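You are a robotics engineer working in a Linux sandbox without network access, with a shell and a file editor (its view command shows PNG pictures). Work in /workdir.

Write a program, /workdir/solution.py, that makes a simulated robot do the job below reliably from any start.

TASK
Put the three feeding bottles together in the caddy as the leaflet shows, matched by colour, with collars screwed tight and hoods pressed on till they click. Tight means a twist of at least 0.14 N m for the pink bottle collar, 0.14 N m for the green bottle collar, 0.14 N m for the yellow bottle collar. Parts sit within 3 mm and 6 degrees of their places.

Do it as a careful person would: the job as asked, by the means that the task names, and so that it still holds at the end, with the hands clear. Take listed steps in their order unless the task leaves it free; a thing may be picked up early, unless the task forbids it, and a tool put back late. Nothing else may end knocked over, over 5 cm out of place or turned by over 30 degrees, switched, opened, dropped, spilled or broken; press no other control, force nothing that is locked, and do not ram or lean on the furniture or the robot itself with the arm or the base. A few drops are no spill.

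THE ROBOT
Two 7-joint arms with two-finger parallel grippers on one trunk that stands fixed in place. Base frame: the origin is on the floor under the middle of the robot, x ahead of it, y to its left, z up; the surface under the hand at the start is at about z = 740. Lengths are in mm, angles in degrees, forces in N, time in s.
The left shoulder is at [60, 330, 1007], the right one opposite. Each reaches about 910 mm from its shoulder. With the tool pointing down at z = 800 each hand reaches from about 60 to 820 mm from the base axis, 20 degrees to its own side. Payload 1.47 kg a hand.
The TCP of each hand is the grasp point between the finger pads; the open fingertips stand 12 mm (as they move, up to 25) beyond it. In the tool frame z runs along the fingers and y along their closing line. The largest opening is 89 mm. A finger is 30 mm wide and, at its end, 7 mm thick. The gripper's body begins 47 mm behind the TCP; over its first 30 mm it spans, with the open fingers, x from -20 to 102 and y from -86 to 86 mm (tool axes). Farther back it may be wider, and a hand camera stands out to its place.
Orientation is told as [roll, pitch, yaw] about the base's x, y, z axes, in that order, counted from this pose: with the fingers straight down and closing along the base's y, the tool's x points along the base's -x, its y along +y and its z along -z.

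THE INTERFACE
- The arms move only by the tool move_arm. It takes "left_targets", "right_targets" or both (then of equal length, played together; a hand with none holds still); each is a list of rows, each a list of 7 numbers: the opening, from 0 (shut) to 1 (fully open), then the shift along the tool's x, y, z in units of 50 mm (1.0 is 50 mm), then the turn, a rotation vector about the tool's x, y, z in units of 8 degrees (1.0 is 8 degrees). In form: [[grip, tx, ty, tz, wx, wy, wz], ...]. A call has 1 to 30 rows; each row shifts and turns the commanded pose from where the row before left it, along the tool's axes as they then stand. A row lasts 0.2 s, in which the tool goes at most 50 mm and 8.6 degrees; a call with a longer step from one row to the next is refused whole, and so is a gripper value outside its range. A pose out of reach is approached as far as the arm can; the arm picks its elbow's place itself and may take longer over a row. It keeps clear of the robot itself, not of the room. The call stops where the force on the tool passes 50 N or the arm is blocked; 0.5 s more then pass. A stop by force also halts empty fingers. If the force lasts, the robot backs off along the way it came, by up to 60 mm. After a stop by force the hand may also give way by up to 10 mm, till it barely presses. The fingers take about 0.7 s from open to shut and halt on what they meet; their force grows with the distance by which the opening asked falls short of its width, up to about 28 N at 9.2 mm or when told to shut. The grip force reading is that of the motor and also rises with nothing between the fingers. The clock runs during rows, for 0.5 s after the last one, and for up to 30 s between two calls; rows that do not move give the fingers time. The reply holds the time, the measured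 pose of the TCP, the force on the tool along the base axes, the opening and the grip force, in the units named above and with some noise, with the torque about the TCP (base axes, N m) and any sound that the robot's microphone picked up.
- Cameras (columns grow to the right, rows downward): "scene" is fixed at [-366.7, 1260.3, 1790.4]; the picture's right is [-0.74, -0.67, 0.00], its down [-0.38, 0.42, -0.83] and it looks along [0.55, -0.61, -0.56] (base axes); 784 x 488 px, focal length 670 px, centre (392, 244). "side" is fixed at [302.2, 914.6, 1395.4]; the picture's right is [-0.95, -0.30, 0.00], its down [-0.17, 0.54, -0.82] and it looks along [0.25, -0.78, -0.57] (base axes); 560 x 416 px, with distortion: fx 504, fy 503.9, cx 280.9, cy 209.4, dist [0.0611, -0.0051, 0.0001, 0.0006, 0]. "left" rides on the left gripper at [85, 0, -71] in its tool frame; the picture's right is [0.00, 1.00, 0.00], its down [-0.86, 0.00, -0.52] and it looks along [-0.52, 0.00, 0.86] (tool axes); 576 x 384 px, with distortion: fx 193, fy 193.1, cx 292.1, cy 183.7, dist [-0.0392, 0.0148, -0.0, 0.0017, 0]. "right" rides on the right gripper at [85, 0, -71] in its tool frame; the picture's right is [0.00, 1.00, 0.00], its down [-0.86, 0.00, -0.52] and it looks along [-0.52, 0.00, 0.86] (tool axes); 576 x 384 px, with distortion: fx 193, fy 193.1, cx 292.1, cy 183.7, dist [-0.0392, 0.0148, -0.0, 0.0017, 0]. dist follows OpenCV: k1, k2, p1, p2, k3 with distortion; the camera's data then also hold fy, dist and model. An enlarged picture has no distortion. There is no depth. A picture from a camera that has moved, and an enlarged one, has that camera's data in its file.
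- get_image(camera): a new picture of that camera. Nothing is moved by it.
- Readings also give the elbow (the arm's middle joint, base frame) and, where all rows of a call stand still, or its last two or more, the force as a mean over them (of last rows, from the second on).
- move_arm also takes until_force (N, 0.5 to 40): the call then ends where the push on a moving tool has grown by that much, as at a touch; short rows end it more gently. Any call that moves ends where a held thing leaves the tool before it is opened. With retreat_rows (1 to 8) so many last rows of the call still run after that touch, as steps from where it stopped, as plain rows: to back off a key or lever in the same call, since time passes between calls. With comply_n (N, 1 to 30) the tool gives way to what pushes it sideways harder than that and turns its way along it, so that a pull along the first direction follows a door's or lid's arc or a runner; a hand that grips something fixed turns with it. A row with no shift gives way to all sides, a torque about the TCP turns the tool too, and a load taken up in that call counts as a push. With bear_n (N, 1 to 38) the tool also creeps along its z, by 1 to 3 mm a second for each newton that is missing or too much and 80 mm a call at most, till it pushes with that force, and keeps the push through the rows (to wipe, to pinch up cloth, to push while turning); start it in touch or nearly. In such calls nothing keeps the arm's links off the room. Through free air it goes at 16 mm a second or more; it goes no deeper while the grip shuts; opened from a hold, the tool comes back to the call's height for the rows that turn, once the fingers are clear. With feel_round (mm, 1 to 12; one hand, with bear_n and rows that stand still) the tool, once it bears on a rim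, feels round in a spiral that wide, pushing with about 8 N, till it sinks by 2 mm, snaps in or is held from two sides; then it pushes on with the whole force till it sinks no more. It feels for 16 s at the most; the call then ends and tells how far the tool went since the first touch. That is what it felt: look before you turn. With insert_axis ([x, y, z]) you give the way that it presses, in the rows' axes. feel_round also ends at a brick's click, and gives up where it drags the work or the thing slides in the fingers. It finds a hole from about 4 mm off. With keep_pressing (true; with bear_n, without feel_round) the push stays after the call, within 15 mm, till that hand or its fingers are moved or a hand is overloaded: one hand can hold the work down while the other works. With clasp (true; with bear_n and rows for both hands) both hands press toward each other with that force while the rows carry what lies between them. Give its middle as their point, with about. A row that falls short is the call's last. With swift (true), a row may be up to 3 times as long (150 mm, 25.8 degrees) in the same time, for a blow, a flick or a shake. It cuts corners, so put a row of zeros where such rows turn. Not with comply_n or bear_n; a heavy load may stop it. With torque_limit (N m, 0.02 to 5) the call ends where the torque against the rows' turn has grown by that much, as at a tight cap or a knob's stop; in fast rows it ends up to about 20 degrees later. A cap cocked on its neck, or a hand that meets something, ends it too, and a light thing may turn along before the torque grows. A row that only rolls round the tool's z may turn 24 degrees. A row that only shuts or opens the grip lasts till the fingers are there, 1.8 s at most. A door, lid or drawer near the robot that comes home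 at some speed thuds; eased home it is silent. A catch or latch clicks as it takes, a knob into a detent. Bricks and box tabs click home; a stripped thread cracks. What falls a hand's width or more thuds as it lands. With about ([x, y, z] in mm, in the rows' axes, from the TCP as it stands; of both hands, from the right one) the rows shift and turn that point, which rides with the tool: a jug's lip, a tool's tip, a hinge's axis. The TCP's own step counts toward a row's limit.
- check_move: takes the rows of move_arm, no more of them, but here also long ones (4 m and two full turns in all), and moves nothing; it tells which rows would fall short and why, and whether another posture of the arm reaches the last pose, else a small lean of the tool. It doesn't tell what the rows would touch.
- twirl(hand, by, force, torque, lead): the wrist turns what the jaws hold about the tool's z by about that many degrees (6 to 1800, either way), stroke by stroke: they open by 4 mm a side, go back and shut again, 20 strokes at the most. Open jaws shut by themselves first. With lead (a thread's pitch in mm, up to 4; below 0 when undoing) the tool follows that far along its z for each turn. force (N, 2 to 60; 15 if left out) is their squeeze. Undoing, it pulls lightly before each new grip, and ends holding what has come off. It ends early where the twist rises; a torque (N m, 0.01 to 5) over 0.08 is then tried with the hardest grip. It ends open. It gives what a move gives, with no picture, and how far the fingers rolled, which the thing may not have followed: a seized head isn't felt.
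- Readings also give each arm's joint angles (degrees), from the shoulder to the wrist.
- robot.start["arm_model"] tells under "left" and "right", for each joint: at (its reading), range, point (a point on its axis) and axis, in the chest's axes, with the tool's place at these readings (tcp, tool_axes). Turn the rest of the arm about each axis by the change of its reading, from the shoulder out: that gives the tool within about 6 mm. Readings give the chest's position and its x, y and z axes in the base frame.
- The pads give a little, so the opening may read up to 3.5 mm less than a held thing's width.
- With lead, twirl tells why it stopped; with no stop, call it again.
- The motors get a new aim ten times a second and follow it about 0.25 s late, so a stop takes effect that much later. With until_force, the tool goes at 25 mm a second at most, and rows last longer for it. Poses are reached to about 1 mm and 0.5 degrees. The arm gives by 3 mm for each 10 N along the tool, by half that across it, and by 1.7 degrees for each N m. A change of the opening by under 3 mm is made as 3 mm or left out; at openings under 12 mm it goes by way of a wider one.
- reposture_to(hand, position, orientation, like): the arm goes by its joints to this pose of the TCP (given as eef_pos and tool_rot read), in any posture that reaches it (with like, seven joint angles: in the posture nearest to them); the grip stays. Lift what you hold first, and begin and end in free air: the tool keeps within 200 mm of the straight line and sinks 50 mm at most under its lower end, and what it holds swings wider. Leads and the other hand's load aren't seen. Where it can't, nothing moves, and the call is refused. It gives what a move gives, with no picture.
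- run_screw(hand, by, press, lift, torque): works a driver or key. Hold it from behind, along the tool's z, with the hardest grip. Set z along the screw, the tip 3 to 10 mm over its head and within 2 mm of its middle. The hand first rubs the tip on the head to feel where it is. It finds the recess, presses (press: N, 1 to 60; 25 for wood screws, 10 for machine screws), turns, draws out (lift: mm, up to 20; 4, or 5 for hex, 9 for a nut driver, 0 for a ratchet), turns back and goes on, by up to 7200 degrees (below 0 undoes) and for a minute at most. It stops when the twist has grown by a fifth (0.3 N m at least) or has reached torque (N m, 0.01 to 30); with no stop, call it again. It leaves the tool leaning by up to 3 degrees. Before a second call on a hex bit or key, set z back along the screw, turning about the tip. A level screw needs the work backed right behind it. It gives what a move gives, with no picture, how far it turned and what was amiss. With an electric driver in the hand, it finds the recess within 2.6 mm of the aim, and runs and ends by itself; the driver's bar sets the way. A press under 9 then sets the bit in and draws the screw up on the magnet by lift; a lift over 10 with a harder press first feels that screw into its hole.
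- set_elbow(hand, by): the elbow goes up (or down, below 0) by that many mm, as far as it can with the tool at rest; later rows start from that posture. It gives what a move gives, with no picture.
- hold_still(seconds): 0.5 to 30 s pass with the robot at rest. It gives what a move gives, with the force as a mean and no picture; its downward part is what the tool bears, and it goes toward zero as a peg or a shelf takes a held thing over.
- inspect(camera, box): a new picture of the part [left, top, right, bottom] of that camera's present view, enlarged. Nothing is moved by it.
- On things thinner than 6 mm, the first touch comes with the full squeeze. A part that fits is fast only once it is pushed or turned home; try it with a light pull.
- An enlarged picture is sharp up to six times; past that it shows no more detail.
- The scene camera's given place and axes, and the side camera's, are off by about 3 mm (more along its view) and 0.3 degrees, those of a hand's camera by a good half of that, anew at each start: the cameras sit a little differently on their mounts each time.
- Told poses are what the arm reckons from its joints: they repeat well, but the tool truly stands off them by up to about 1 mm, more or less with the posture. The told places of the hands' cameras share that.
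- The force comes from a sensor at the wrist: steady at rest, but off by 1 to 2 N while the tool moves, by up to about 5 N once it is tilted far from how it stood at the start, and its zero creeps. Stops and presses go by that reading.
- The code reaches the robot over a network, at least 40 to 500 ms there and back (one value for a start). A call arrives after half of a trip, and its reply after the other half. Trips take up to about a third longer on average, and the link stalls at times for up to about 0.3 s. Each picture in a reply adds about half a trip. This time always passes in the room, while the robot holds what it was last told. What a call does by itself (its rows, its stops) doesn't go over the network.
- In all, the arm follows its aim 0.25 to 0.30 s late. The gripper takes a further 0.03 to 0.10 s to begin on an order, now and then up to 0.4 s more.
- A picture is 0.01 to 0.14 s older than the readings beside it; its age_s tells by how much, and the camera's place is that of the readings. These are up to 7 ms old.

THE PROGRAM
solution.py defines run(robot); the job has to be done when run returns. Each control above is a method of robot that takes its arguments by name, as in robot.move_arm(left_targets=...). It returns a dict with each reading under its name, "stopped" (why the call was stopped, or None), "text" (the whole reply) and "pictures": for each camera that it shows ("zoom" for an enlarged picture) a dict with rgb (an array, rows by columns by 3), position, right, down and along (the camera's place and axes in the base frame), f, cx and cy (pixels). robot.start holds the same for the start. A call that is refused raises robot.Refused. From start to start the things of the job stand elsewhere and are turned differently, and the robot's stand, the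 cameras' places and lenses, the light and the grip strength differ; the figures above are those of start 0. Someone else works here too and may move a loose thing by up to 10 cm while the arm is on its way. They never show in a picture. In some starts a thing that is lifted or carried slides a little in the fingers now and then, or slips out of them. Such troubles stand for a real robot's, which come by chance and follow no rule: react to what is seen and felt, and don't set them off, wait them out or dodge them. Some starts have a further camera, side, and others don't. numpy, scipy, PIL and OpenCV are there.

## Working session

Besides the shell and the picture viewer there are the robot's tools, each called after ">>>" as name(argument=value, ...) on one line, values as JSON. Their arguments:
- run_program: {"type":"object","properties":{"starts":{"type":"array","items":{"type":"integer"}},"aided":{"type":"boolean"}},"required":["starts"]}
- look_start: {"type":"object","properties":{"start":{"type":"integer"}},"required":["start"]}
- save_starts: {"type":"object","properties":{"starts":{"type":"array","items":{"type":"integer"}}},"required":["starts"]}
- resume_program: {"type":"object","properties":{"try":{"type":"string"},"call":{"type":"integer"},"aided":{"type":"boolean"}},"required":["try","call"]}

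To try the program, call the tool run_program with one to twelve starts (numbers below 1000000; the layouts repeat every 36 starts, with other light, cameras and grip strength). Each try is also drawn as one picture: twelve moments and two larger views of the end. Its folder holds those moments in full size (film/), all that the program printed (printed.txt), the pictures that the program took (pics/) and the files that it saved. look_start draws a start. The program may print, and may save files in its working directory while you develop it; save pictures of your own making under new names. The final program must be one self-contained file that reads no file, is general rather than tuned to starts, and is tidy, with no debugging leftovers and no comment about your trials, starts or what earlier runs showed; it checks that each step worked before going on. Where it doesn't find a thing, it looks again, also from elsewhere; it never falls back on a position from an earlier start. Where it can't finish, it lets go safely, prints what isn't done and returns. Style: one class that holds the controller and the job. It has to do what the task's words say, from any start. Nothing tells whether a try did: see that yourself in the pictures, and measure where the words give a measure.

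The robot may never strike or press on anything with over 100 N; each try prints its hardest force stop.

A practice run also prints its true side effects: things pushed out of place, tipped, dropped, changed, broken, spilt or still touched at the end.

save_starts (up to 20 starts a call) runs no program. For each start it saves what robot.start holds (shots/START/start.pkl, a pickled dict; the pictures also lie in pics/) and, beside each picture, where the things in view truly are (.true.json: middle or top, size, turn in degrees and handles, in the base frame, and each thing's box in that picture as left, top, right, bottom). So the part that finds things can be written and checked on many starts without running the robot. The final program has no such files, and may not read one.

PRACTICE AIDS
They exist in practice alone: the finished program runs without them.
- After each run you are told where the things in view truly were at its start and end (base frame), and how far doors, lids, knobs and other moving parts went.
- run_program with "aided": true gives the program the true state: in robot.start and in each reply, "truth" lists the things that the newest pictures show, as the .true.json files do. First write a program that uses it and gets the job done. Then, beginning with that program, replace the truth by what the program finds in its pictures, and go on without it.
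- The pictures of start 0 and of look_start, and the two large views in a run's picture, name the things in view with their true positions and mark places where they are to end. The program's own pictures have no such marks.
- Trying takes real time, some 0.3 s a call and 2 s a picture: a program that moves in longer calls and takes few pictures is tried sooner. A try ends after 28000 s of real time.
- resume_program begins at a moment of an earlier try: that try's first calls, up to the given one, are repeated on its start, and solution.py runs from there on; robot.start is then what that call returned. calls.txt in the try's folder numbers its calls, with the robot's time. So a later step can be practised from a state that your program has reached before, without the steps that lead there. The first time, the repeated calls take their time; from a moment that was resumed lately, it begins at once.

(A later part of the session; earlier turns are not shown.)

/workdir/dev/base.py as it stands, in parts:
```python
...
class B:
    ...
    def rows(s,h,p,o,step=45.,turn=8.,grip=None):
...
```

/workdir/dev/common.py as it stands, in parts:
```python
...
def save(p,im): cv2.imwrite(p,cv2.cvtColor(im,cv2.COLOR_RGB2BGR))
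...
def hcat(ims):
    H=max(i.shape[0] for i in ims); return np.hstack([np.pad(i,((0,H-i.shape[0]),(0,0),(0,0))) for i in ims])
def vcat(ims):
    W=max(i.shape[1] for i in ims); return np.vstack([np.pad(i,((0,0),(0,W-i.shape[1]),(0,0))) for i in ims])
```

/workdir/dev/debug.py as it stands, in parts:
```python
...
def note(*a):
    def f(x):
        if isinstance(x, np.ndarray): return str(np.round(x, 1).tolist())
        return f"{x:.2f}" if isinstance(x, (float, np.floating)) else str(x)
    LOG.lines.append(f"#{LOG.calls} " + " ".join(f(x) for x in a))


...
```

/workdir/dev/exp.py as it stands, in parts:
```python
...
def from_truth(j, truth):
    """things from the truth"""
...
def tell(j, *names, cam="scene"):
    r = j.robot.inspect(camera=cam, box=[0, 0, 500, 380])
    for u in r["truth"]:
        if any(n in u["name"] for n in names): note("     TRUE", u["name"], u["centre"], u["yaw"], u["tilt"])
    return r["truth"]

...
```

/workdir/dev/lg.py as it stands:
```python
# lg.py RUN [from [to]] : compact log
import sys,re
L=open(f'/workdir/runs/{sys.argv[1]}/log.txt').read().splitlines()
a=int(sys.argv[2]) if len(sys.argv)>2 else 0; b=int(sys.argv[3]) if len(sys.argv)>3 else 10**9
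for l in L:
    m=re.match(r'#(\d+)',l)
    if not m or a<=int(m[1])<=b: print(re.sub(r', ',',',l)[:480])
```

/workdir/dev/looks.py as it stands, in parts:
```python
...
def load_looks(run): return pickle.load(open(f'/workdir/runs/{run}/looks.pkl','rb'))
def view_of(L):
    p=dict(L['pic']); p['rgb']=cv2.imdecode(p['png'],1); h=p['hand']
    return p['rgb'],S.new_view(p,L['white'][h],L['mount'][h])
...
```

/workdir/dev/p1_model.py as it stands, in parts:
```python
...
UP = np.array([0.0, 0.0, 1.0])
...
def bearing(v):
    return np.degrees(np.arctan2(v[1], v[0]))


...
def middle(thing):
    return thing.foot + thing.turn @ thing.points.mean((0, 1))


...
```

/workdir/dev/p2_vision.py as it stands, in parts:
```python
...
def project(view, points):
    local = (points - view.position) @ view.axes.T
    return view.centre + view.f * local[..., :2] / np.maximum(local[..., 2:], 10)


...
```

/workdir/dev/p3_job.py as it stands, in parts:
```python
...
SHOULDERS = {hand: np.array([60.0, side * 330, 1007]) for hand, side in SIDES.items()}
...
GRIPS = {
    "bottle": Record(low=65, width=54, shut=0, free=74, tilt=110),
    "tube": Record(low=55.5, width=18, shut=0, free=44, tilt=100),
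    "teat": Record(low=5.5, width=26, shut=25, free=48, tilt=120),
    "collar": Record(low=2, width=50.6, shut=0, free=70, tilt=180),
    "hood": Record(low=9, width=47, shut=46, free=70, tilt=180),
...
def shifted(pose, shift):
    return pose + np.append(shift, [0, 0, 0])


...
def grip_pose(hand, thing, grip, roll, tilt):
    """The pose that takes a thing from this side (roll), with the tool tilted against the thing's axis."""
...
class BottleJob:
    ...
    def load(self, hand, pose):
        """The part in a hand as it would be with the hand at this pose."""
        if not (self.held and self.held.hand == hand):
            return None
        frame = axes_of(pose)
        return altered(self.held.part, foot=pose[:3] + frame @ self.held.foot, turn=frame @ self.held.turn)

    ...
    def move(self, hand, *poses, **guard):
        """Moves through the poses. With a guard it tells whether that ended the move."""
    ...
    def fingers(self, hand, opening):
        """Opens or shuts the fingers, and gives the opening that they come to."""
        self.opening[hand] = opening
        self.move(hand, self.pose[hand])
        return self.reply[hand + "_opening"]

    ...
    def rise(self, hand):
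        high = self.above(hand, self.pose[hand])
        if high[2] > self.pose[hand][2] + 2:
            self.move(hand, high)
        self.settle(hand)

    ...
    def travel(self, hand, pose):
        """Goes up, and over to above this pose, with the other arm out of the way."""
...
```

```bash
cd /workdir && for s in 2 21 22 27 31 3; do echo "== $s"; grep -E "LOST|PRINT|width .*teat" runs/020_start$s/log.txt | cut -c1-170 | head -14; done; python dev/lg.py 020_start27 | grep -n "hood" | cut -c1-220 | head -50
```

```text
== 2
#140 LOST tube foot [837.5, -99.2, 910.5] from [825.4, -102.8, 821.0] t 202.60
#140 PRINT Setback: a part has slipped out of the fingers
#191 LOST teat foot [661.0, -267.1, 775.0] from [659.9, -266.7, 770.8] t 300.60
#191 PRINT Setback: a part has slipped out of the fingers
#225 LOST teat foot [728.7, -276.1, 827.5] from [730.3, -275.2, 772.6] t 361.40
#225 PRINT Setback: a part has slipped out of the fingers
#258 LOST teat foot [660.4, -266.7, 794.2] from [660.4, -267.0, 770.8] t 422.60
#258 PRINT Setback: a part has slipped out of the fingers
#310 PRINT Setback: a part has slipped out of the fingers
#367 PRINT Setback: a part has slipped out of the fingers
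#401 LOST teat foot [727.6, -277.8, 801.1] from [723.2, -279.0, 774.6] t 659.00
#401 PRINT Setback: a part has slipped out of the fingers
#800 PRINT Setback: the hood is no longer right in the fingers
#841 PRINT Setback: the hood is no longer right in the fingers
== 21
#439 PRINT Setback: the hood is no longer right in the fingers
#482 PRINT Setback: the hood is no longer right in the fingers
#590 PRINT Setback: the hood is no longer right in the fingers
#635 PRINT Setback: the hood is no longer right in the fingers
#677 PRINT Setback: the hood is no longer right in the fingers
#723 PRINT Setback: the hood is no longer right in the fingers
#765 PRINT Setback: the hood is no longer right in the fingers
#809 PRINT Setback: the hood is no longer right in the fingers
#890 PRINT Setback: the caddy is not in sight
#914 PRINT All three bottles are put together.
== 22
#521 PRINT Setback: the hood is no longer right in the fingers
#566 PRINT Setback: the hood is no longer right in the fingers
#610 PRINT Setback: the hood is no longer right in the fingers
#652 PRINT Setback: the hood is no longer right in the fingers
#692 PRINT Setback: the hood is no longer right in the fingers
#776 PRINT All three bottles are put together.
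== 27
#154 LOST teat foot [561.4, -461.3, 774.5] from [560.9, -460.9, 770.8] t 269.70
#154 PRINT Setback: a part has slipped out of the fingers
#208 LOST teat foot [561.0, -461.0, 831.4] from [562.7, -462.2, 773.8] t 367.40
#208 PRINT Setback: a part has slipped out of the fingers
#559 LOST hood foot [683.6, 283.8, 940.3] from [685.3, 283.8, 774.3] t 1086.50
#559 PRINT Setback: a part has slipped out of the fingers
#631 PRINT Setback: the hood is no longer right in the fingers
#676 PRINT Setback: the hood is no longer right in the fingers
#721 PRINT Setback: the hood is no longer right in the fingers
#851 PRINT Setback: no hood is in sight and within reach
#871 PRINT Setback: no hood is in sight and within reach
#893 PRINT Setback: no hood is in sight and within reach
#914 PRINT Setback: no hood is in sight and within reach
#935 PRINT Setback: no hood is in sight and within reach
== 31
#160 PRINT Setback: no tube is in sight and within reach
#243 PRINT Setback: the tube does not go in
#281 PRINT Setback: the fingers have not got the tube
#312 PRINT Setback: the fingers have not got the tube
#344 PRINT Setback: the fingers have not got the tube
#377 PRINT Setback: the fingers have not got the tube
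#408 PRINT Setback: the fingers have not got the tube
#439 PRINT Setback: the fingers have not got the tube
#471 PRINT Setback: the fingers have not got the tube
#503 PRINT Setback: the fingers have not got the tube
#535 PRINT Setback: the fingers have not got the tube
#539 PRINT Not done: the tube of the yellow bottle, the teat of the pink bottle, the teat of the green bottle, the teat of the yellow bottle, the collar of the pink bottl
== 3
#144 PRINT Setback: the tube does not go in
#173 PRINT Setback: no tube is in sight and within reach
#194 PRINT Setback: no tube is in sight and within reach
#224 PRINT Setback: the fingers have not got the tube
#256 PRINT Setback: the fingers have not got the tube
#281 PRINT Setback: no tube is in sight and within reach
#309 PRINT Setback: a tube is not where it was
#339 PRINT Setback: the fingers have not got the tube
#371 PRINT Setback: the fingers have not got the tube
#403 PRINT Setback: the fingers have not got the tube
#435 PRINT Setback: the fingers have not got the tube
#439 PRINT Not done: the tube of the yellow bottle, the teat of the pink bottle, the teat of the green bottle, the teat of the yellow bottle, the collar of the pink bottl
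204:#551 PLAN hood pink -> pink left 8 4.00 [682.8,282.7,740.0] 0 [8.0,-0.6,-4.3] [7.5,-2.9,-21.3] t 1071.00
205:#553   review hood pink [682.7,284.3,740.0] d 1.57 0.92 2230 ERR [-0.3,1.3,0.0] 0
206:#557   pick hood pink [683.7,284.0,740.0] d 1.07 0.93 2507 ERR [0.7,1.0,0.0] 0
209:#559 LOST hood foot [683.6,283.8,940.3] from [685.3,283.8,774.3] t 1086.50
219:#581       hood pink [790.0,231.0,790.0] tilt 180 to 45 ([(0.81,0),(0.85,89),(0.94,180)],0.94,178)
223:#582 PLAN hood yellow -> yellow right 22 14.89 [526.7,276.0,740.0] 0 [13.4,17.4,52.4] [20.7,7.4,19.7] t 1124.70
224:#584   review hood yellow [527.2,277.3,740.0] d 1.43 0.93 2118
225:#588   pick hood yellow [526.8,277.7,740.0] d 0.53 0.92 2315
227:#592   held hood d [0.0,0.0,-1.3] tilt 0.10 0.93 0.95 2270 o 48.50
229:#597   held hood d [0.0,0.0,-0.7] tilt 0.14 0.88 0.93 2252 o 50.00
231:#601   place hood yellow [688.7,-103.8,869.0] d 0.78 0.93 2094
232:#603   go_to_work hood yellow [689.0,-103.5,869.0] d 1.15 0.94 2224
233:#607 hood top right 8 [0.6,0.6,-0.5] False
241:#615 PLAN hood green -> green left 38 27.69 [666.2,169.7,740.0] 0 [10.0,-36.7,-74.8] [33.4,-18.0,-28.4] t 1180.80
242:#618   review hood green [665.6,171.2,740.0] d 1.60 0.88 2091
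243:#622   pick hood green [666.1,170.2,740.0] d 1.15 0.85 2129
245:#627   held hood d [0.0,0.0,-3.4] tilt 0.33 0.85 0.89 2053 o 49.20
247:#631   held hood d [0.0,0.0,1.6] tilt 0.44 0.90 0.92 2089 o 51.10
248:#631 PRINT Setback: the hood is no longer right in the fingers
257:#660       hood pink [791.0,231.0,790.0] tilt 180 to 45 ([(0.82,0),(0.86,89),(0.94,180)],0.94,178)
260:#660   survey hood yellow [687.9,-104.5,868.0] d 1.50 0.94 17341
261:#661 PLAN hood green -> green left 38 32.69 [666.6,169.4,740.0] 0 [9.9,-36.7,-74.8] [33.4,-18.0,-28.4] t 1265.50
262:#663   review hood green [666.5,170.8,740.0] d 1.44 0.87 2093
263:#667   pick hood green [666.7,169.9,740.0] d 0.91 0.85 2119
265:#671   held hood d [0.0,0.0,-5.0] tilt 0.33 0.86 0.89 2048 o 49.20
267:#676   held hood d [0.0,0.0,3.1] tilt 0.33 0.89 0.92 2085 o 51.10
268:#676 PRINT Setback: the hood is no longer right in the fingers
277:#704       hood pink [790.0,231.0,790.0] tilt 180 to 45 ([(0.81,0),(0.84,89),(0.93,180)],0.93,177)
280:#704   survey hood yellow [687.9,-104.7,868.0] d 1.61 0.93 20674
281:#705 PLAN hood green -> green left 46 35.71 [667.7,169.5,740.0] 0 [12.1,-44.4,-74.8] [33.4,-31.6,-43.4] t 1347.00
282:#707   review hood green [667.3,171.1,740.0] d 1.66 0.87 2133
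283:#711   pick hood green [667.1,169.4,740.0] d 1.64 0.84 2128
285:#716   held hood d [0.0,0.0,-7.0] tilt 0.35 0.85 0.91 2055 o 48.80
287:#721   held hood d [0.0,0.0,1.2] tilt 0.35 0.91 0.92 2125 o 51.10
288:#721 PRINT Setback: the hood is no longer right in the fingers
295:#748       hood pink [790.0,231.0,790.0] tilt 180 to 45 ([(0.81,0),(0.85,89),(0.93,180)],0.94,178)
298:#748   survey hood yellow [688.1,-103.8,868.0] d 0.95 0.94 19917
299:#749 PLAN hood green -> green left 38 38.54 [667.6,167.9,740.0] 0 [9.9,-36.7,-74.9] [33.4,-18.0,-28.4] t 1429.90
300:#751   review hood green [667.6,170.1,740.0] d 2.26 0.87 2094
301:#755   pick hood green [667.9,169.1,740.0] d 1.09 0.85 2114
303:#760   held hood d [0.0,0.0,-5.1] tilt 0.26 0.86 0.89 2049 o 48.80
305:#763   held hood d [0.0,0.0,2.6] tilt 0.26 0.90 0.93 2087 o 50.70
307:#767   place hood green [689.4,-8.5,869.0] d 1.63 0.88 2034
308:#769   go_to_work hood green [690.5,-8.6,869.0] d 2.74 0.83 2173
309:#773 hood top left 15 [0.9,0.2,-0.3] False
316:#780 PLAN hood pink -> ([498.0,77.0,766.0],90) left -120 84.95 [790.2,231.1,790.0] 180 [58.0,-15.5,-15.0] [-16.6,-25.0,56.3] t 1481.90
317:#782   review hood pink [789.1,232.0,790.0] d 1.36 0.97 2779
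318:#786   pick hood pink [789.7,231.5,790.0] d 0.77 0.96 3465
324:#814       hood pink [473.0,30.0,766.0] tilt 90 to 62 ([(0.81,0),(0.85,90),(0.77,180)],0.86,87) ERR [4.8,8.1,-0.2] 90
326:#814   survey hood green [689.0,-9.8,868.0] d 1.95 0.91 20909 ERR [-0.0,-0.8,0.0] 0
```

```bash
cd /workdir && for s in 2 27 21 22; do echo "== $s"; python dev/lg.py 020_start$s | awk '/PLAN teat/{p=1} /PLAN collar/{p=0} p' | grep -E "PLAN|pick|width|LOST|>>|held|touch" | cut -c1-175 | head -48; done
```

```text
== 2
#182 PLAN teat yellow -> pink right 0 0.00 [657.4,-267.3,740.0] 0 [0.0,0.0,6.0] [0.0,0.0,35.4] t 287.60
#188   pick teat yellow [659.9,-266.7,740.0] d 2.39 0.90 1035 ERR [1.9,0.3,0.0] 0
#190 width 24.50 8.50 [2.2,0.0,-0.3]
#191    >> ['stopped in row 1 (right hand): the held thing left the tool; the commanded pose is now the measured one']
#191 LOST teat foot [661.0,-267.1,775.0] from [659.9,-266.7,770.8] t 300.60
#216 PLAN teat yellow -> pink right 8 6.43 [728.6,-278.5,740.0] 0 [5.2,6.1,49.4] [6.5,4.6,35.4] t 333.70
#222   pick teat yellow [729.3,-276.3,740.0] d 0.84 0.85 995 ERR [0.3,1.7,0.0] 0
#224 width 24.80 6.00 [-1.1,0.8,-0.7]
#225    >> ['stopped in row 3 (right hand): the held thing left the tool; the commanded pose is now the measured one']
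#225 LOST teat foot [728.7,-276.1,827.5] from [730.3,-275.2,772.6] t 361.40
#249 PLAN teat yellow -> pink right 0 5.00 [657.5,-268.1,740.0] 0 [0.0,0.0,5.9] [0.0,0.0,35.4] t 396.80
#255   pick teat yellow [660.4,-267.0,740.0] d 2.62 0.90 1034 ERR [2.4,0.0,0.0] 0
#257 width 24.80 6.50 [2.3,1.3,-0.0]
#258    >> ['stopped in row 2 (right hand): the held thing left the tool; the commanded pose is now the measured one']
#258 LOST teat foot [660.4,-266.7,794.2] from [660.4,-267.0,770.8] t 422.60
#282 PLAN teat yellow -> green right 15 9.64 [657.7,-267.7,740.0] 0 [14.9,1.6,6.0] [12.7,8.1,32.5] t 457.80
#288   pick teat yellow [660.3,-266.5,740.0] d 2.45 0.91 951 ERR [2.3,0.5,0.0] 0
#290 width 26.00 2.80 [2.4,1.3,0.2]
#293   held teat d [0.0,0.0,0.6] tilt 0.22 0.81 0.81 889 o 25.70 ERR [1.3,1.1,-0.2] 0
#298   held teat d [0.0,0.0,0.6] tilt 0.14 0.81 0.81 882 o 25.70 ERR [1.7,0.5,-0.1] 0
#299 touch True [-0.3,0.4,8.1] [0.5,-0.2,-0.2]
#303 PLAN teat yellow -> pink right 15 9.82 [726.5,-277.3,740.0] 0 [12.4,8.5,34.5] [12.2,8.7,35.4] t 495.60
#309   pick teat yellow [728.0,-275.8,740.0] d 1.10 0.88 949 ERR [1.0,1.2,0.0] 0
#310    >> ['stopped in row 1 (right hand): the held thing left the tool; the commanded pose is now the measured one']
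#336 PLAN teat yellow -> pink left 0 0.00 [612.5,200.7,740.0] 0 [0.0,-0.0,-13.2] [0.0,-0.0,-28.8] t 542.60
#342   pick teat yellow [613.2,201.0,740.0] d 0.43 0.90 1020 ERR [1.2,-0.0,0.0] 0
#344 width 25.70 3.90 [0.5,-1.3,0.4]
#347   held teat d [0.0,0.0,0.2] tilt 0.00 0.85 0.85 944 o 25.70 ERR [0.5,-0.5,-0.1] 0
#352   held teat d [0.0,0.0,1.0] tilt 0.00 0.85 0.86 923 o 25.70 ERR [0.8,-0.3,-0.2] 0
#353 touch True [0.2,-0.5,10.3] [0.0,0.1,1.1]
#359 PLAN teat yellow -> yellow right 55 46.00 [726.7,-278.1,740.0] 0 [54.8,4.3,4.4] [14.1,53.2,75.1] t 580.50
#366   pick teat yellow [727.0,-276.5,740.0] d 0.47 0.95 887 ERR [-0.0,0.5,0.0] 0
#367    >> ['stopped in row 1 (right hand): the held thing left the tool; the commanded pose is now the measured one']
#392 PLAN teat yellow -> yellow right 38 22.99 [727.2,-277.6,740.0] 0 [35.8,12.7,19.5] [32.9,19.1,30.1] t 636.10
#398   pick teat yellow [728.0,-277.3,740.0] d 0.54 0.89 868 ERR [-0.0,-0.3,0.0] 0
#400 width 24.50 17.50 [-0.1,-1.2,-0.6]
#401    >> ['stopped in row 2 (right hand): the held thing left the tool; the commanded pose is now the measured one']
#401 LOST teat foot [727.6,-277.8,801.1] from [723.2,-279.0,774.6] t 659.00
#425 PLAN teat yellow -> yellow right 38 27.99 [727.4,-278.9,740.0] 0 [35.8,12.6,19.4] [32.9,19.1,30.1] t 693.90
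#431   pick teat yellow [728.4,-277.5,740.0] d 0.29 0.88 860 ERR [0.4,0.5,0.0] 0
#432 width 24.80 3.00 [-0.2,0.2,0.4]
#435   held teat d [0.0,0.0,-1.7] tilt 0.21 0.73 0.79 755 o 24.80 ERR [0.4,0.2,-0.1] 0
#440   held teat d [0.0,0.0,-0.9] tilt 0.20 0.73 0.78 744 o 24.80 ERR [0.5,0.8,0.0] 0
#441 touch True [0.0,-0.3,-0.5] [0.0,-0.3,0.1]
== 27
#145 PLAN teat yellow -> yellow right 0 2.27 [559.6,-461.2,740.0] 0 [0.0,-0.0,-14.7] [0.0,0.0,19.8] t 253.00
#151   pick teat yellow [560.9,-460.9,740.0] d 1.01 0.91 1011 ERR [1.9,0.1,0.0] 0
#153 width 23.30 21.20 [1.0,-1.3,0.3]
#154    >> ['stopped in row 1 (right hand): the held thing left the tool; the commanded pose is now the measured one']
#154 LOST teat foot [561.4,-461.3,774.5] from [560.9,-460.9,770.8] t 269.70
#179 PLAN teat yellow -> yellow right 8 4.00 [721.4,-402.2,740.0] 0 [8.0,-0.9,-6.2] [7.5,2.7,19.8] t 309.90
#185   pick teat yellow [722.0,-401.4,740.0] d 0.57 0.90 976 ERR [1.0,-0.4,0.0] 0
#186 width 25.90 1.80 [0.2,0.5,-0.2]
#189   held teat d [0.0,0.0,0.5] tilt 0.10 0.86 0.87 873 o 25.90 ERR [1.3,0.5,-0.3] 0
#194   held teat d [0.0,0.0,0.3] tilt 0.00 0.82 0.86 894 o 25.90 ERR [0.7,-0.1,0.3] 0
#195 touch True [0.3,-0.3,-0.7] [0.5,0.0,0.0]
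#199 PLAN teat yellow -> green right 15 7.50 [559.7,-462.6,740.0] 0 [14.5,-3.8,-14.9] [13.4,6.8,27.1] t 351.90
#205   pick teat yellow [560.5,-461.6,740.0] d 0.80 0.91 936 ERR [1.5,-0.6,0.0] 0
#207 width 26.30 3.00 [0.6,0.9,1.0]
#208    >> ['stopped in row 3 (right hand): the held thing left the tool; the commanded pose is now the measured one']
#208 LOST teat foot [561.0,-461.0,831.4] from [562.7,-462.2,773.8] t 367.40
#232 PLAN teat yellow -> pink left 15 7.50 [553.0,-174.4,740.0] 0 [10.5,-10.7,-45.7] [14.0,-5.5,-21.5] t 403.30
#238   pick teat yellow [554.4,-174.4,740.0] d 0.70 0.91 949 ERR [0.4,0.6,0.0] 0
#239 width 25.90 2.20 [0.2,0.8,-0.3]
#242   held teat d [0.0,0.0,-0.0] tilt 0.22 0.84 0.84 862 o 25.50 ERR [0.8,0.3,-0.5] 0
#245   held teat d [0.0,0.0,0.2] tilt 0.22 0.84 0.84 857 o 25.50 ERR [0.9,0.7,-0.5] 0
#246 touch True [-0.5,0.0,4.9] [0.1,0.4,0.0]
#250 PLAN teat yellow -> green right 8 7.84 [558.3,-461.3,740.0] 0 [7.7,-2.0,-14.8] [7.1,3.6,27.1] t 441.60
#257   pick teat yellow [559.6,-461.0,740.0] d 1.07 0.91 964 ERR [1.6,-0.0,0.0] 0
#259 width 25.90 2.20 [0.7,1.6,-0.9]
#262   held teat d [0.0,0.0,1.4] tilt 0.41 0.81 0.85 883 o 25.90 ERR [1.2,1.3,-0.0] 0
#267   held teat d [0.0,0.0,1.5] tilt 0.32 0.76 0.83 891 o 25.90 ERR [2.1,0.9,-0.3] 0
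#268 touch True [1.1,0.2,-0.5] [0.2,-0.3,0.0]
== 21
#148 PLAN teat yellow -> green right 0 0.90 [606.7,-304.2,740.0] 0 [0.0,0.0,32.7] [0.0,0.0,35.6] t 205.90
#154   pick teat yellow [606.4,-303.5,740.0] d 0.27 0.92 1021 ERR [0.4,0.5,0.0] 0
#155 width 26.00 3.40 [-0.3,0.0,0.1]
#158   held teat d [0.0,0.0,-0.1] tilt 0.14 0.85 0.87 934 o 26.00 ERR [-0.5,0.3,-0.1] 0
#162   held teat d [0.0,0.0,0.6] tilt 0.00 0.85 0.87 922 o 26.00 ERR [0.4,0.3,-0.3] 0
#163 touch True [0.1,0.3,9.9] [0.2,-0.3,-0.4]
#169 PLAN teat yellow -> pink right 0 1.35 [425.9,-134.0,740.0] 0 [0.0,0.0,73.2] [0.0,0.0,42.6] t 226.80
#175   pick teat yellow [425.3,-132.4,740.0] d 0.15 0.91 1033 ERR [0.3,0.6,0.0] 0
#177 width 26.00 4.00 [-0.7,-1.0,-0.2]
#180   held teat d [0.0,0.0,-0.8] tilt 0.42 0.85 0.86 940 o 26.00 ERR [-0.3,0.5,1.0] 0
#183   held teat d [0.0,0.0,-0.1] tilt 0.42 0.83 0.87 919 o 25.60 ERR [-0.4,0.2,0.6] 0
#184 touch True [-0.3,-0.7,9.7] [-0.1,-0.1,-0.7]
#190 PLAN teat yellow -> yellow right 8 22.58 [608.2,85.2,740.0] 0 [7.9,-1.1,-7.9] [7.1,3.6,27.1] t 246.70
#196   pick teat yellow [608.7,86.1,740.0] d 0.78 0.90 987 ERR [-0.3,0.1,0.0] 0
#198 width 26.00 3.60 [-1.5,-0.2,-2.4]
#201   held teat d [0.0,0.0,0.3] tilt 0.61 0.85 0.86 913 o 26.00 ERR [0.2,0.4,-0.3] 1
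#206   held teat d [0.0,0.0,-0.1] tilt 0.51 0.85 0.85 909 o 26.00 ERR [-0.4,0.5,-0.5] 1
#207 touch True [0.2,0.4,-0.7] [0.2,-0.3,0.1]
== 22
#151 PLAN teat yellow -> yellow right 0 0.45 [474.3,-73.6,740.0] 0 [0.0,0.0,16.8] [0.0,0.0,41.2] t 237.20
#159   pick teat yellow [475.8,-71.5,740.0] d 1.26 0.91 1010 ERR [1.8,-0.5,0.0] 0
#161 width 27.50 0.00 [1.4,1.0,0.1]
#164   held teat d [0.0,0.0,1.7] tilt 0.14 0.82 0.83 930 o 25.90 ERR [2.1,1.1,-0.2] 0
#169   held teat d [0.0,0.0,0.5] tilt 0.22 0.85 0.85 935 o 25.90 ERR [1.6,1.0,0.0] 0
#170 touch True [0.1,-0.0,-1.6] [0.2,0.2,1.0]
#176 PLAN teat yellow -> pink right 8 4.46 [631.9,-80.7,740.0] 0 [7.3,3.2,23.6] [4.3,6.7,57.2] t 271.50
#182   pick teat yellow [633.1,-78.7,740.0] d 1.24 0.89 980 ERR [1.1,-0.7,0.0] 0
#183 width 25.90 4.10 [1.0,-0.4,-0.4]
#186   held teat d [0.0,0.0,1.8] tilt 0.10 0.85 0.86 881 o 25.90 ERR [0.2,0.9,0.2] 0
#191   held teat d [0.0,0.0,-0.1] tilt 0.10 0.83 0.83 890 o 25.90 ERR [1.1,0.6,0.8] 0
#192 touch True [-0.1,0.4,-0.3] [-0.5,0.4,1.4]
#196 PLAN teat yellow -> green left 0 0.45 [623.8,75.2,740.0] 0 [0.0,-0.0,-39.3] [0.0,-0.0,-35.6] t 296.60
#203   pick teat yellow [624.2,76.9,740.0] d 0.54 0.87 1026 ERR [0.2,-0.1,0.0] 0
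#204 width 25.60 3.50 [0.2,0.4,0.1]
#207   held teat d [0.0,0.0,0.2] tilt 0.14 0.88 0.88 917 o 25.60 ERR [0.1,-0.3,0.3] 0
#212   held teat d [0.0,0.0,1.0] tilt 0.14 0.86 0.86 944 o 25.60 ERR [0.9,-0.0,0.1] 0
#213 touch True [-0.0,0.7,10.4] [0.0,-0.2,-0.1]
```

```bash
cd /workdir && cat > tmp/mv.py <<'E'
import pickle,sys,numpy as np
run=sys.argv[1]; M=pickle.load(open(f'/workdir/runs/{run}/moves.pkl','rb'))
for a,b in zip(sys.argv[2::2],sys.argv[3::2]):
    for c,k,r in M:
        if int(a)<=c<=int(b):
            h='left' if 'left_targets' in k else 'right'; rows=k[h+'_targets']
            print(c,h[0],len(rows),'ask',round(rows[0][0]*89,1),'t',r['time'],'o',r[h+'_opening'],'g',r[h+'_grasp_force'],r[h+'_eef_pos'],r[h+'_force'],(r['stopped'] or '')[:40])
    print()
E
python tmp/mv.py 020_start2 186 193 255 259 288 301 309 311 398 402; python tmp/mv.py 020_start27 151 155 205 209 623 632; python tmp/mv.py 020_start22 159 171
```

```text
186 r 4 ask 48.0 t 294.4 o 48.4 g 0.0 [657.9, -266.7, 817.9] [0.6, 0.0, 0.4] 
187 r 6 ask 48.0 t 296.9 o 48.4 g 0.2 [657.7, -266.7, 771.1] [0.0, -0.1, 0.4] 
189 r 2 ask 48.0 t 298.4 o 48.4 g 0.0 [659.7, -267.0, 770.5] [0.1, 0.2, 0.4] 
190 r 1 ask 25.0 t 299.5 o 24.5 g 8.5 [659.8, -267.0, 770.8] [0.5, -0.1, 0.5] 
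191 r 4 ask 25.0 t 300.6 o 25.7 g 0.1 [660.8, -267.1, 805.8] [0.0, 0.2, 0.4] stopped in row 1 (right hand): the held 
192 r 1 ask 70.0 t 301.9 o 70.4 g 0.0 [661.0, -267.0, 805.8] [0.2, 0.0, 0.8] 
193 r 3 ask 70.0 t 304.0 o 70.4 g 0.1 [661.3, -266.9, 935.0] [0.0, 0.0, 0.4] 

256 r 2 ask 48.0 t 420.5 o 48.0 g 0.1 [659.8, -266.2, 771.1] [0.0, 0.0, 0.4] 
257 r 1 ask 25.0 t 421.6 o 24.8 g 6.5 [659.8, -266.4, 771.2] [0.0, 0.0, 0.6] 
258 r 4 ask 25.0 t 422.6 o 24.8 g 0.1 [659.8, -266.7, 825.4] [0.0, 0.0, -0.2] stopped in row 2 (right hand): the held 
259 r 1 ask 70.0 t 423.9 o 69.8 g 0.1 [659.4, -266.9, 825.3] [0.1, -0.3, 0.4] 

289 r 2 ask 48.0 t 479.5 o 48.4 g 0.1 [662.8, -265.0, 773.6] [0.2, -0.2, 0.1] 
290 r 1 ask 25.0 t 480.6 o 26.0 g 2.8 [662.7, -265.0, 773.6] [0.1, -0.1, 0.4] 
291 r 4 ask 25.0 t 482.1 o 25.7 g 2.7 [662.3, -265.3, 943.6] [-0.1, 0.1, -0.2] 
292 r 9 ask 25.0 t 484.7 o 25.7 g 2.1 [626.4, 30.5, 945.4] [0.3, 0.1, 0.7] 
294 r 2 ask 25.0 t 487.0 o 25.7 g 2.4 [677.4, 62.6, 946.0] [0.4, -0.2, 0.2] 
295 r 2 ask 25.0 t 488.3 o 25.7 g 2.7 [677.3, 62.7, 926.8] [0.4, -0.1, 0.1] 
296 r 2 ask 25.0 t 489.4 o 25.7 g 3.2 [678.0, 63.5, 927.8] [0.4, -0.1, 0.2] 
297 r 2 ask 25.0 t 491.3 o 25.7 g 2.3 [676.9, 62.9, 926.5] [0.6, -0.5, 0.5] 
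299 r 5 ask 25.0 t 493.3 o 27.6 g 9.2 [677.3, 63.6, 911.2] [0.5, -0.2, -0.2] stopped in row 4 (right hand): the force
300 r 1 ask 48.0 t 494.4 o 48.0 g 0.0 [677.7, 63.9, 912.9] [0.1, -0.1, 0.4] 
301 r 2 ask 48.0 t 495.6 o 48.0 g 0.1 [676.3, 63.7, 975.3] [0.0, -0.4, -0.1] 

310 r 1 ask 25.0 t 506.8 o 26.7 g 4.8 [729.3, -275.1, 774.1] [0.2, -0.3, 0.5] stopped in row 1 (right hand): the held 
311 r 1 ask 70.0 t 508.1 o 70.4 g 0.1 [729.3, -275.1, 774.2] [0.4, 0.1, 0.4] 

399 r 2 ask 48.0 t 656.7 o 48.4 g 0.1 [722.7, -279.6, 774.2] [0.5, 0.0, -0.1] 
400 r 1 ask 25.0 t 657.8 o 24.5 g 17.5 [722.7, -279.4, 774.3] [0.0, 0.1, 0.2] 
401 r 5 ask 25.0 t 659.0 o 24.5 g 0.1 [722.1, -279.6, 835.4] [0.4, 0.0, -0.2] stopped in row 2 (right hand): the held 
402 r 1 ask 70.0 t 660.3 o 70.4 g 0.1 [722.6, -279.7, 835.6] [0.0, 0.1, -0.1] 

152 r 2 ask 48.0 t 266.8 o 47.7 g 0.0 [561.2, -461.3, 771.0] [0.1, -0.5, -0.4] 
153 r 1 ask 25.0 t 268.6 o 23.3 g 21.2 [561.3, -461.3, 771.2] [0.5, -0.4, -0.5] 
154 r 4 ask 25.0 t 269.7 o 25.9 g 2.2 [561.9, -461.6, 805.7] [0.5, -0.1, -0.3] stopped in row 1 (right hand): the held 
155 r 1 ask 70.0 t 271.2 o 69.9 g 0.0 [562.0, -461.4, 805.6] [0.9, -0.3, -0.2] 

206 r 2 ask 48.0 t 364.6 o 48.5 g 0.0 [562.3, -461.8, 774.1] [0.5, 0.0, -0.3] 
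207 r 1 ask 25.0 t 365.9 o 26.3 g 3.0 [562.3, -461.8, 774.2] [0.5, -0.1, 0.1] 
208 r 5 ask 25.0 t 367.4 o 24.4 g 0.0 [562.8, -461.4, 865.6] [0.5, 0.0, -0.4] stopped in row 3 (right hand): the held 
209 r 1 ask 70.0 t 368.9 o 69.9 g 0.1 [562.8, -461.6, 865.5] [0.5, -0.2, -0.5] 

623 l 2 ask 70.0 t 1197.7 o 69.9 g 0.1 [665.0, 174.3, 777.0] [-0.5, 0.2, -0.5] 
624 l 1 ask 46.0 t 1199.2 o 49.2 g 7.3 [665.0, 174.5, 777.1] [-0.6, -0.1, 0.2] 
625 l 5 ask 46.0 t 1201.1 o 49.2 g 7.7 [664.9, 175.7, 983.2] [-0.3, -0.1, -0.4] 
626 l 12 ask 46.0 t 1204.5 o 49.2 g 8.0 [536.7, 71.9, 983.9] [-0.5, 0.1, -0.1] 
628 l 4 ask 46.0 t 1207.0 o 49.2 g 7.9 [684.1, -5.9, 983.4] [-1.1, -0.1, -0.4] 
629 l 3 ask 46.0 t 1209.0 o 51.1 g 15.0 [684.8, -6.1, 928.4] [-0.7, 0.0, 0.1] 
630 l 2 ask 46.0 t 1210.3 o 51.1 g 14.2 [683.6, -6.3, 927.2] [-0.9, 0.0, 0.0] 
632 l 2 ask 46.0 t 1212.3 o 51.1 g 15.1 [683.1, -5.9, 985.6] [-0.8, 0.0, -0.8] 

160 r 2 ask 48.0 t 256.7 o 48.3 g 0.1 [476.3, -71.6, 771.2] [-0.3, 0.2, 0.7] 
161 r 1 ask 25.0 t 258.4 o 27.5 g 0.0 [476.2, -71.6, 771.3] [-0.4, 0.2, 0.7] 
162 r 4 ask 25.0 t 260.0 o 25.9 g 2.4 [475.4, -71.9, 942.6] [-0.1, 0.1, 0.7] 
163 r 5 ask 25.0 t 261.9 o 25.9 g 2.6 [516.4, 67.3, 942.1] [-0.7, 0.6, 0.4] 
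165 r 1 ask 25.0 t 263.2 o 25.9 g 2.3 [514.0, 67.2, 942.0] [-0.7, 0.4, 0.5] 
166 r 2 ask 25.0 t 264.3 o 25.9 g 2.7 [514.4, 67.2, 925.2] [-0.1, 0.4, 0.8] 
167 r 2 ask 25.0 t 265.4 o 25.9 g 2.2 [515.4, 67.7, 924.9] [-0.3, 0.2, 0.4] 
168 r 2 ask 25.0 t 266.6 o 25.9 g 3.0 [514.9, 66.2, 924.3] [-0.4, 0.4, 0.3] 
170 r 5 ask 25.0 t 269.1 o 28.0 g 7.4 [514.9, 67.2, 899.2] [0.2, 0.2, 1.0] stopped in row 5 (right hand): the force
171 r 1 ask 48.0 t 270.3 o 47.7 g 0.1 [514.9, 67.1, 899.2] [-0.2, 0.3, 0.8] 
```

```bash
cd /workdir && cat > dev/e4.py <<'E'
def experiment(j):
    truth = tell(j, "teat")
    from_truth(j, truth)
    hand = "right"
    teat = min((t for t in j.things if t.kind == "teat"), key=lambda t: np.linalg.norm(t.foot[:2] - [600, -330]))
    grip = GRIPS["teat"]
    pose = grip_pose(hand, teat, grip, bearing(teat.foot - SHOULDERS[hand]), 0)
    j.opening[hand] = 48
    j.travel(hand, pose)
    j.move(hand, shifted(pose, UP * 30))
    for asks in ([25], [22], [19], [15], [32, 25], [32, 22], [32, 19], [22], [19]):
        try:
            j.move(hand, pose, pose)
            log = []
            for a in asks:
                j.fingers(hand, a); log.append((j.reply[hand + "_opening"], j.reply[hand + "_grasp_force"]))
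            j.move(hand, pose); log.append((j.reply[hand + "_opening"], j.reply[hand + "_grasp_force"]))
            j.move(hand, shifted(pose, UP * 6)); log.append((j.reply[hand + "_opening"], j.reply[hand + "_grasp_force"]))
            t = [u for u in j.robot.inspect(camera=hand, box=[200, 150, 380, 270])["truth"] if u["name"] == "teat"]
            note(asks, log, [(u["centre"], u["tilt"], u["size"]) for u in t if np.linalg.norm(np.subtract(u["centre"][:2], teat.foot[:2])) < 30])
            j.move(hand, pose)
        except RuntimeError as e:
            note(asks, log, e)
        j.fingers(hand, 48)
    j.rise(hand)
E
python dev/exp.py e4
```

```text
(no output)
```

>>> run_program(starts=[2,27], aided=true)

```text
start 2: the program ran to its end; ended at 84 s after 71 calls; force stops 0; side effects: none; picture: runs/021_start2/film.png
truly, at the start (base frame, mm): bottle caddy middle [675.0, 61.0, 755.0], turned 12.0 degrees; pink feeding bottle middle [816.0, 405.0, 800.0], turned -129.0 degrees; vent tube middle [837.0, -100.0, 773.0], turned -11.0 degrees; teat middle [612.0, 201.0, 761.0], turned -155.0 degrees; green feeding bottle middle [773.0, 197.0, 800.0], turned 50.0 degrees; vent tube middle [483.0, -61.0, 773.0], turned -83.0 degrees; teat middle [658.0, -267.0, 761.0], turned -95.0 degrees; yellow feeding bottle middle [852.0, 288.0, 800.0], turned -167.0 degrees; vent tube middle [643.0, -62.0, 773.0], turned 11.0 degrees; teat middle [729.0, -278.0, 761.0], turned 41.0 degrees; pink bottle collar middle [474.0, -174.0, 750.0], turned 97.0 degrees; pink bottle hood middle [659.0, 408.0, 765.0], turned -115.0 degrees; green bottle collar middle [490.0, -276.0, 750.0], turned -45.0 degrees; green bottle hood middle [659.0, 321.0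, 765.0], turned -21.0 degrees; yellow bottle collar middle [600.0, -137.0, 750.0], turned 179.0 degrees; yellow bottle hood middle [474.0, 323.0, 765.0], turned 96.0 degrees
truly, at the end (base frame, mm): bottle caddy middle [675.0, 61.0, 755.0], turned 12.0 degrees; pink feeding bottle middle [816.0, 405.0, 800.0], turned -129.0 degrees; vent tube middle [837.0, -100.0, 773.0], turned -11.0 degrees; teat middle [612.0, 201.0, 761.0], turned -155.0 degrees; green feeding bottle middle [773.0, 197.0, 800.0], turned 50.0 degrees; vent tube middle [483.0, -61.0, 773.0], turned -83.0 degrees; teat middle [675.0, -265.0, 761.0], turned -79.0 degrees; yellow feeding bottle middle [852.0, 288.0, 800.0], turned -167.0 degrees; vent tube middle [643.0, -62.0, 773.0], turned 11.0 degrees; teat middle [729.0, -278.0, 761.0], turned 41.0 degrees; pink bottle collar middle [474.0, -174.0, 750.0], turned 97.0 degrees; pink bottle hood middle [659.0, 408.0, 765.0], turned -115.0 degrees; green bottle collar middle [490.0, -276.0, 750.0], turned -45.0 degrees; green bottle hood middle [659.0, 321.0, 765.0], turned -21.0 degrees; yellow bottle collar middle [600.0, -137.0, 750.0], turned 179.0 degrees; yellow bottle hood middle [474.0, 323.0, 765.0], turned 96.0 degrees

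start 27: the program ran to its end; ended at 95 s after 72 calls; force stops 0; side effects: none; picture: runs/021_start27/film.png
truly, at the start (base frame, mm): bottle caddy middle [684.0, -11.0, 755.0], turned -91.0 degrees; pink feeding bottle middle [599.0, 438.0, 800.0], turned -13.0 degrees; vent tube middle [801.0, -67.0, 773.0], turned 30.0 degrees; teat middle [559.0, -461.0, 761.0], turned 175.0 degrees; green feeding bottle middle [775.0, 110.0, 800.0], turned 13.0 degrees; vent tube middle [893.0, -190.0, 773.0], turned 107.0 degrees; teat middle [554.0, -175.0, 761.0], turned -103.0 degrees; yellow feeding bottle middle [839.0, 199.0, 800.0], turned -96.0 degrees; vent tube middle [630.0, -262.0, 773.0], turned 23.0 degrees; teat middle [721.0, -401.0, 761.0], turned -68.0 degrees; pink bottle collar middle [528.0, -278.0, 750.0], turned -141.0 degrees; pink bottle hood middle [683.0, 283.0, 765.0], turned -116.0 degrees; green bottle collar middle [519.0, -392.0, 750.0], turned -70.0 degrees; green bottle hood middle [666.0, 170.0, 765.0], turned -100.0 degrees; yellow bottle collar middle [517.0, -73.0, 750.0], turned -9.0 degrees; yellow bottle hood middle [527.0, 277.0, 765.0], turned -54.0 degrees
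truly, at the end (base frame, mm): bottle caddy middle [684.0, -11.0, 755.0], turned -91.0 degrees; pink feeding bottle middle [599.0, 438.0, 800.0], turned -13.0 degrees; vent tube middle [801.0, -67.0, 773.0], turned 30.0 degrees; teat middle [559.0, -460.0, 761.0], turned -179.0 degrees; green feeding bottle middle [775.0, 110.0, 800.0], turned 13.0 degrees; vent tube middle [893.0, -190.0, 773.0], turned 107.0 degrees; teat middle [554.0, -175.0, 761.0], turned -103.0 degrees; yellow feeding bottle middle [839.0, 199.0, 800.0], turned -96.0 degrees; vent tube middle [630.0, -262.0, 773.0], turned 23.0 degrees; teat middle [721.0, -401.0, 761.0], turned -68.0 degrees; pink bottle collar middle [528.0, -278.0, 750.0], turned -141.0 degrees; pink bottle hood middle [683.0, 283.0, 765.0], turned -116.0 degrees; green bottle collar middle [519.0, -392.0, 750.0], turned -70.0 degrees; green bottle hood middle [666.0, 170.0, 765.0], turned -100.0 degrees; yellow bottle collar middle [517.0, -73.0, 750.0], turned -9.0 degrees; yellow bottle hood middle [527.0, 277.0, 765.0], turned -54.0 degrees
```

```bash
cd /workdir && for s in 2 27; do python dev/lg.py 021_start$s | cut -c1-260; done
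```

```text
#1      TRUE teat [612.0,201.0,761.0] -155.00 0
#1      TRUE teat [658.0,-267.0,761.0] -95.00 0
#1      TRUE teat [729.0,-278.0,761.0] 41.00 0
#9 [25] [(25.1,1.7),(25.1,1.3),(25.1,1.3)] [([677.0,-265.0,768.0],0,[38.0,38.0,42.0])]
#16 [22] [(23.6,4.3),(23.6,4.3),(23.6,4.6)] [([677.0,-265.0,767.0],0,[38.0,38.0,42.0])]
#23 [19] [(22.0,11.3),(22.0,10.5),(22.0,11.1)] [([676.0,-266.0,767.0],0,[38.0,38.0,42.0])]
#30 [15] [(21.7,15.5),(20.8,18.3),(20.8,17.9)] [([676.0,-266.0,767.0],0,[38.0,38.0,42.0])]
#38 [32,25] [(31.6,0.1),(26.0,2.9),(25.7,1.8),(25.7,2.1)] [([675.0,-266.0,767.0],0,[38.0,38.0,42.0])]
#39    >> ['stopped in row 1 (right hand): the held thing left the tool; the commanded pose is now the measured one']
#39 [32,25] [(31.6,0.1),(26.0,2.9),(25.7,1.8),(25.7,2.1)] a part has slipped out of the fingers
#46 [32,22] [(31.6,0.0),(23.6,7.9),(23.6,6.9),(23.6,7.0)] [([675.0,-266.0,766.0],0,[38.0,38.0,42.0])]
#54 [32,19] [(31.9,0.0),(21.7,16.2),(22.3,11.4),(22.3,10.9)] [([675.0,-266.0,768.0],0,[38.0,38.0,42.0])]
#61 [22] [(23.6,7.9),(23.6,7.3),(23.6,7.2)] [([675.0,-266.0,766.0],0,[38.0,38.0,42.0])]
#68 [19] [(22.3,12.0),(22.3,12.3),(22.3,11.8)] [([674.0,-265.0,766.0],0,[38.0,38.0,42.0])]
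#71 cpu 0.47
#1      TRUE teat [559.0,-461.0,761.0] 175.00 0
#1      TRUE teat [554.0,-175.0,761.0] -103.00 0
#1      TRUE teat [721.0,-401.0,761.0] -68.00 0
#2 reposture left [-22.8,-44.0,-11.1,146.3,10.1,51.9,-37.1]
#3    now [4.3,-51.9,-31.0,146.0,-16.3,53.0,-16.0] [380.4,500.1,1070.4,30.1,0.1,-0.2]
#10 [25] [(26.3,2.1),(25.9,2.4),(25.9,2.2)] [([559.0,-460.0,767.0],0,[38.0,38.0,42.0])]
#17 [22] [(24.1,5.8),(24.1,4.8),(24.1,5.0)] [([559.0,-461.0,767.0],0,[38.0,38.0,42.0])]
#24 [19] [(22.6,9.6),(22.6,9.1),(22.6,9.5)] [([558.0,-461.0,766.0],0,[38.0,38.0,42.0])]
#31 [15] [(20.7,16.8),(20.7,17.3),(20.7,17.8)] [([559.0,-461.0,766.0],0,[38.0,38.0,42.0])]
#39 [32,25] [(31.4,0.0),(25.9,2.9),(25.9,2.6),(25.9,2.0)] [([559.0,-461.0,766.0],0,[38.0,38.0,42.0])]
#47 [32,22] [(31.4,0.0),(24.1,5.6),(24.1,5.1),(24.1,4.8)] [([559.0,-461.0,766.0],0,[38.0,38.0,42.0])]
#55 [32,19] [(31.4,0.0),(22.6,9.2),(22.6,8.5),(22.6,9.1)] [([559.0,-461.0,766.0],0,[38.0,38.0,42.0])]
#62 [22] [(24.1,4.9),(24.1,4.9),(24.1,5.2)] [([559.0,-461.0,766.0],0,[38.0,38.0,42.0])]
#69 [19] [(21.8,9.4),(22.6,8.1),(22.6,9.3)] [([559.0,-461.0,767.0],0,[38.0,38.0,42.0])]
#72 cpu 0.49
```

```bash
cd /workdir
python - <<'E'
import sys; sys.path.insert(0,'/workdir/dev')
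from looks import *
ims=[]
for run in ('020_start21','020_start27','020_start2'):
    for L in load_looks(run):
        if L['tag']=='review' and L['thing'].kind=='collar':
            im,v=view_of(L); c=S.project(v,S.middle(L['thing'])).astype(int); h=130
            x0,y0=max(c[0]-h,0),max(c[1]-h,0)
            a=cv2.resize(im[y0:y0+2*h,x0:x0+2*h],(130,130)); m=cv2.resize((v.maps[L['thing'].colour][y0:y0+2*h,x0:x0+2*h]*255).astype(np.uint8),(130,130))
            ims.append(vcat([a,np.dstack([m]*3)]))
save('/workdir/tmp/m.png',hcat(ims[:9]))
E
grep -h "place teat" runs/020_start*/log.txt | cut -c1-120
```

```text
#302   place teat yellow [675.3, 62.8, 869.5] d 1.12 0.92 928 ERR [0.3, -0.2, 0.5] 0
#356   place teat yellow [582.7, 42.2, 869.5] d 0.43 0.95 973 ERR [-0.3, 0.2, 0.5] 0
#444   place teat yellow [768.1, 80.1, 869.5] d 1.08 0.93 946 ERR [0.1, 0.1, 0.5] 0
#166   place teat yellow [526.7, 4.3, 869.5] d 0.51 0.95 974 ERR [-0.3, 0.3, 0.5] 0
#187   place teat yellow [527.1, 98.9, 869.5] d 0.70 0.94 973 ERR [0.1, 0.9, 0.5] 0
#210   place teat yellow [525.2, -92.5, 869.5] d 0.35 0.94 939 ERR [0.2, 0.5, 0.5] 0
#173   place teat yellow [514.5, 66.0, 869.5] d 1.10 0.92 977 ERR [0.5, -1.0, 0.5] 0
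#195   place teat yellow [325.0, 78.3, 869.5] d 0.96 0.93 942 ERR [1.0, -0.7, 0.5] 0
#216   place teat yellow [419.7, 73.3, 869.5] d 0.64 0.94 975 ERR [-0.3, -0.7, 0.5] 0
#198   place teat yellow [684.1, -106.0, 869.5] d 0.59 0.94 941 ERR [0.1, 0.0, 0.5] 0
#249   place teat yellow [684.0, 86.3, 869.5] d 1.32 0.93 921 ERR [0.0, 1.3, 0.5] 0
#271   place teat yellow [684.1, -10.6, 869.5] d 0.42 0.93 940 ERR [0.1, 0.4, 0.5] 0
```

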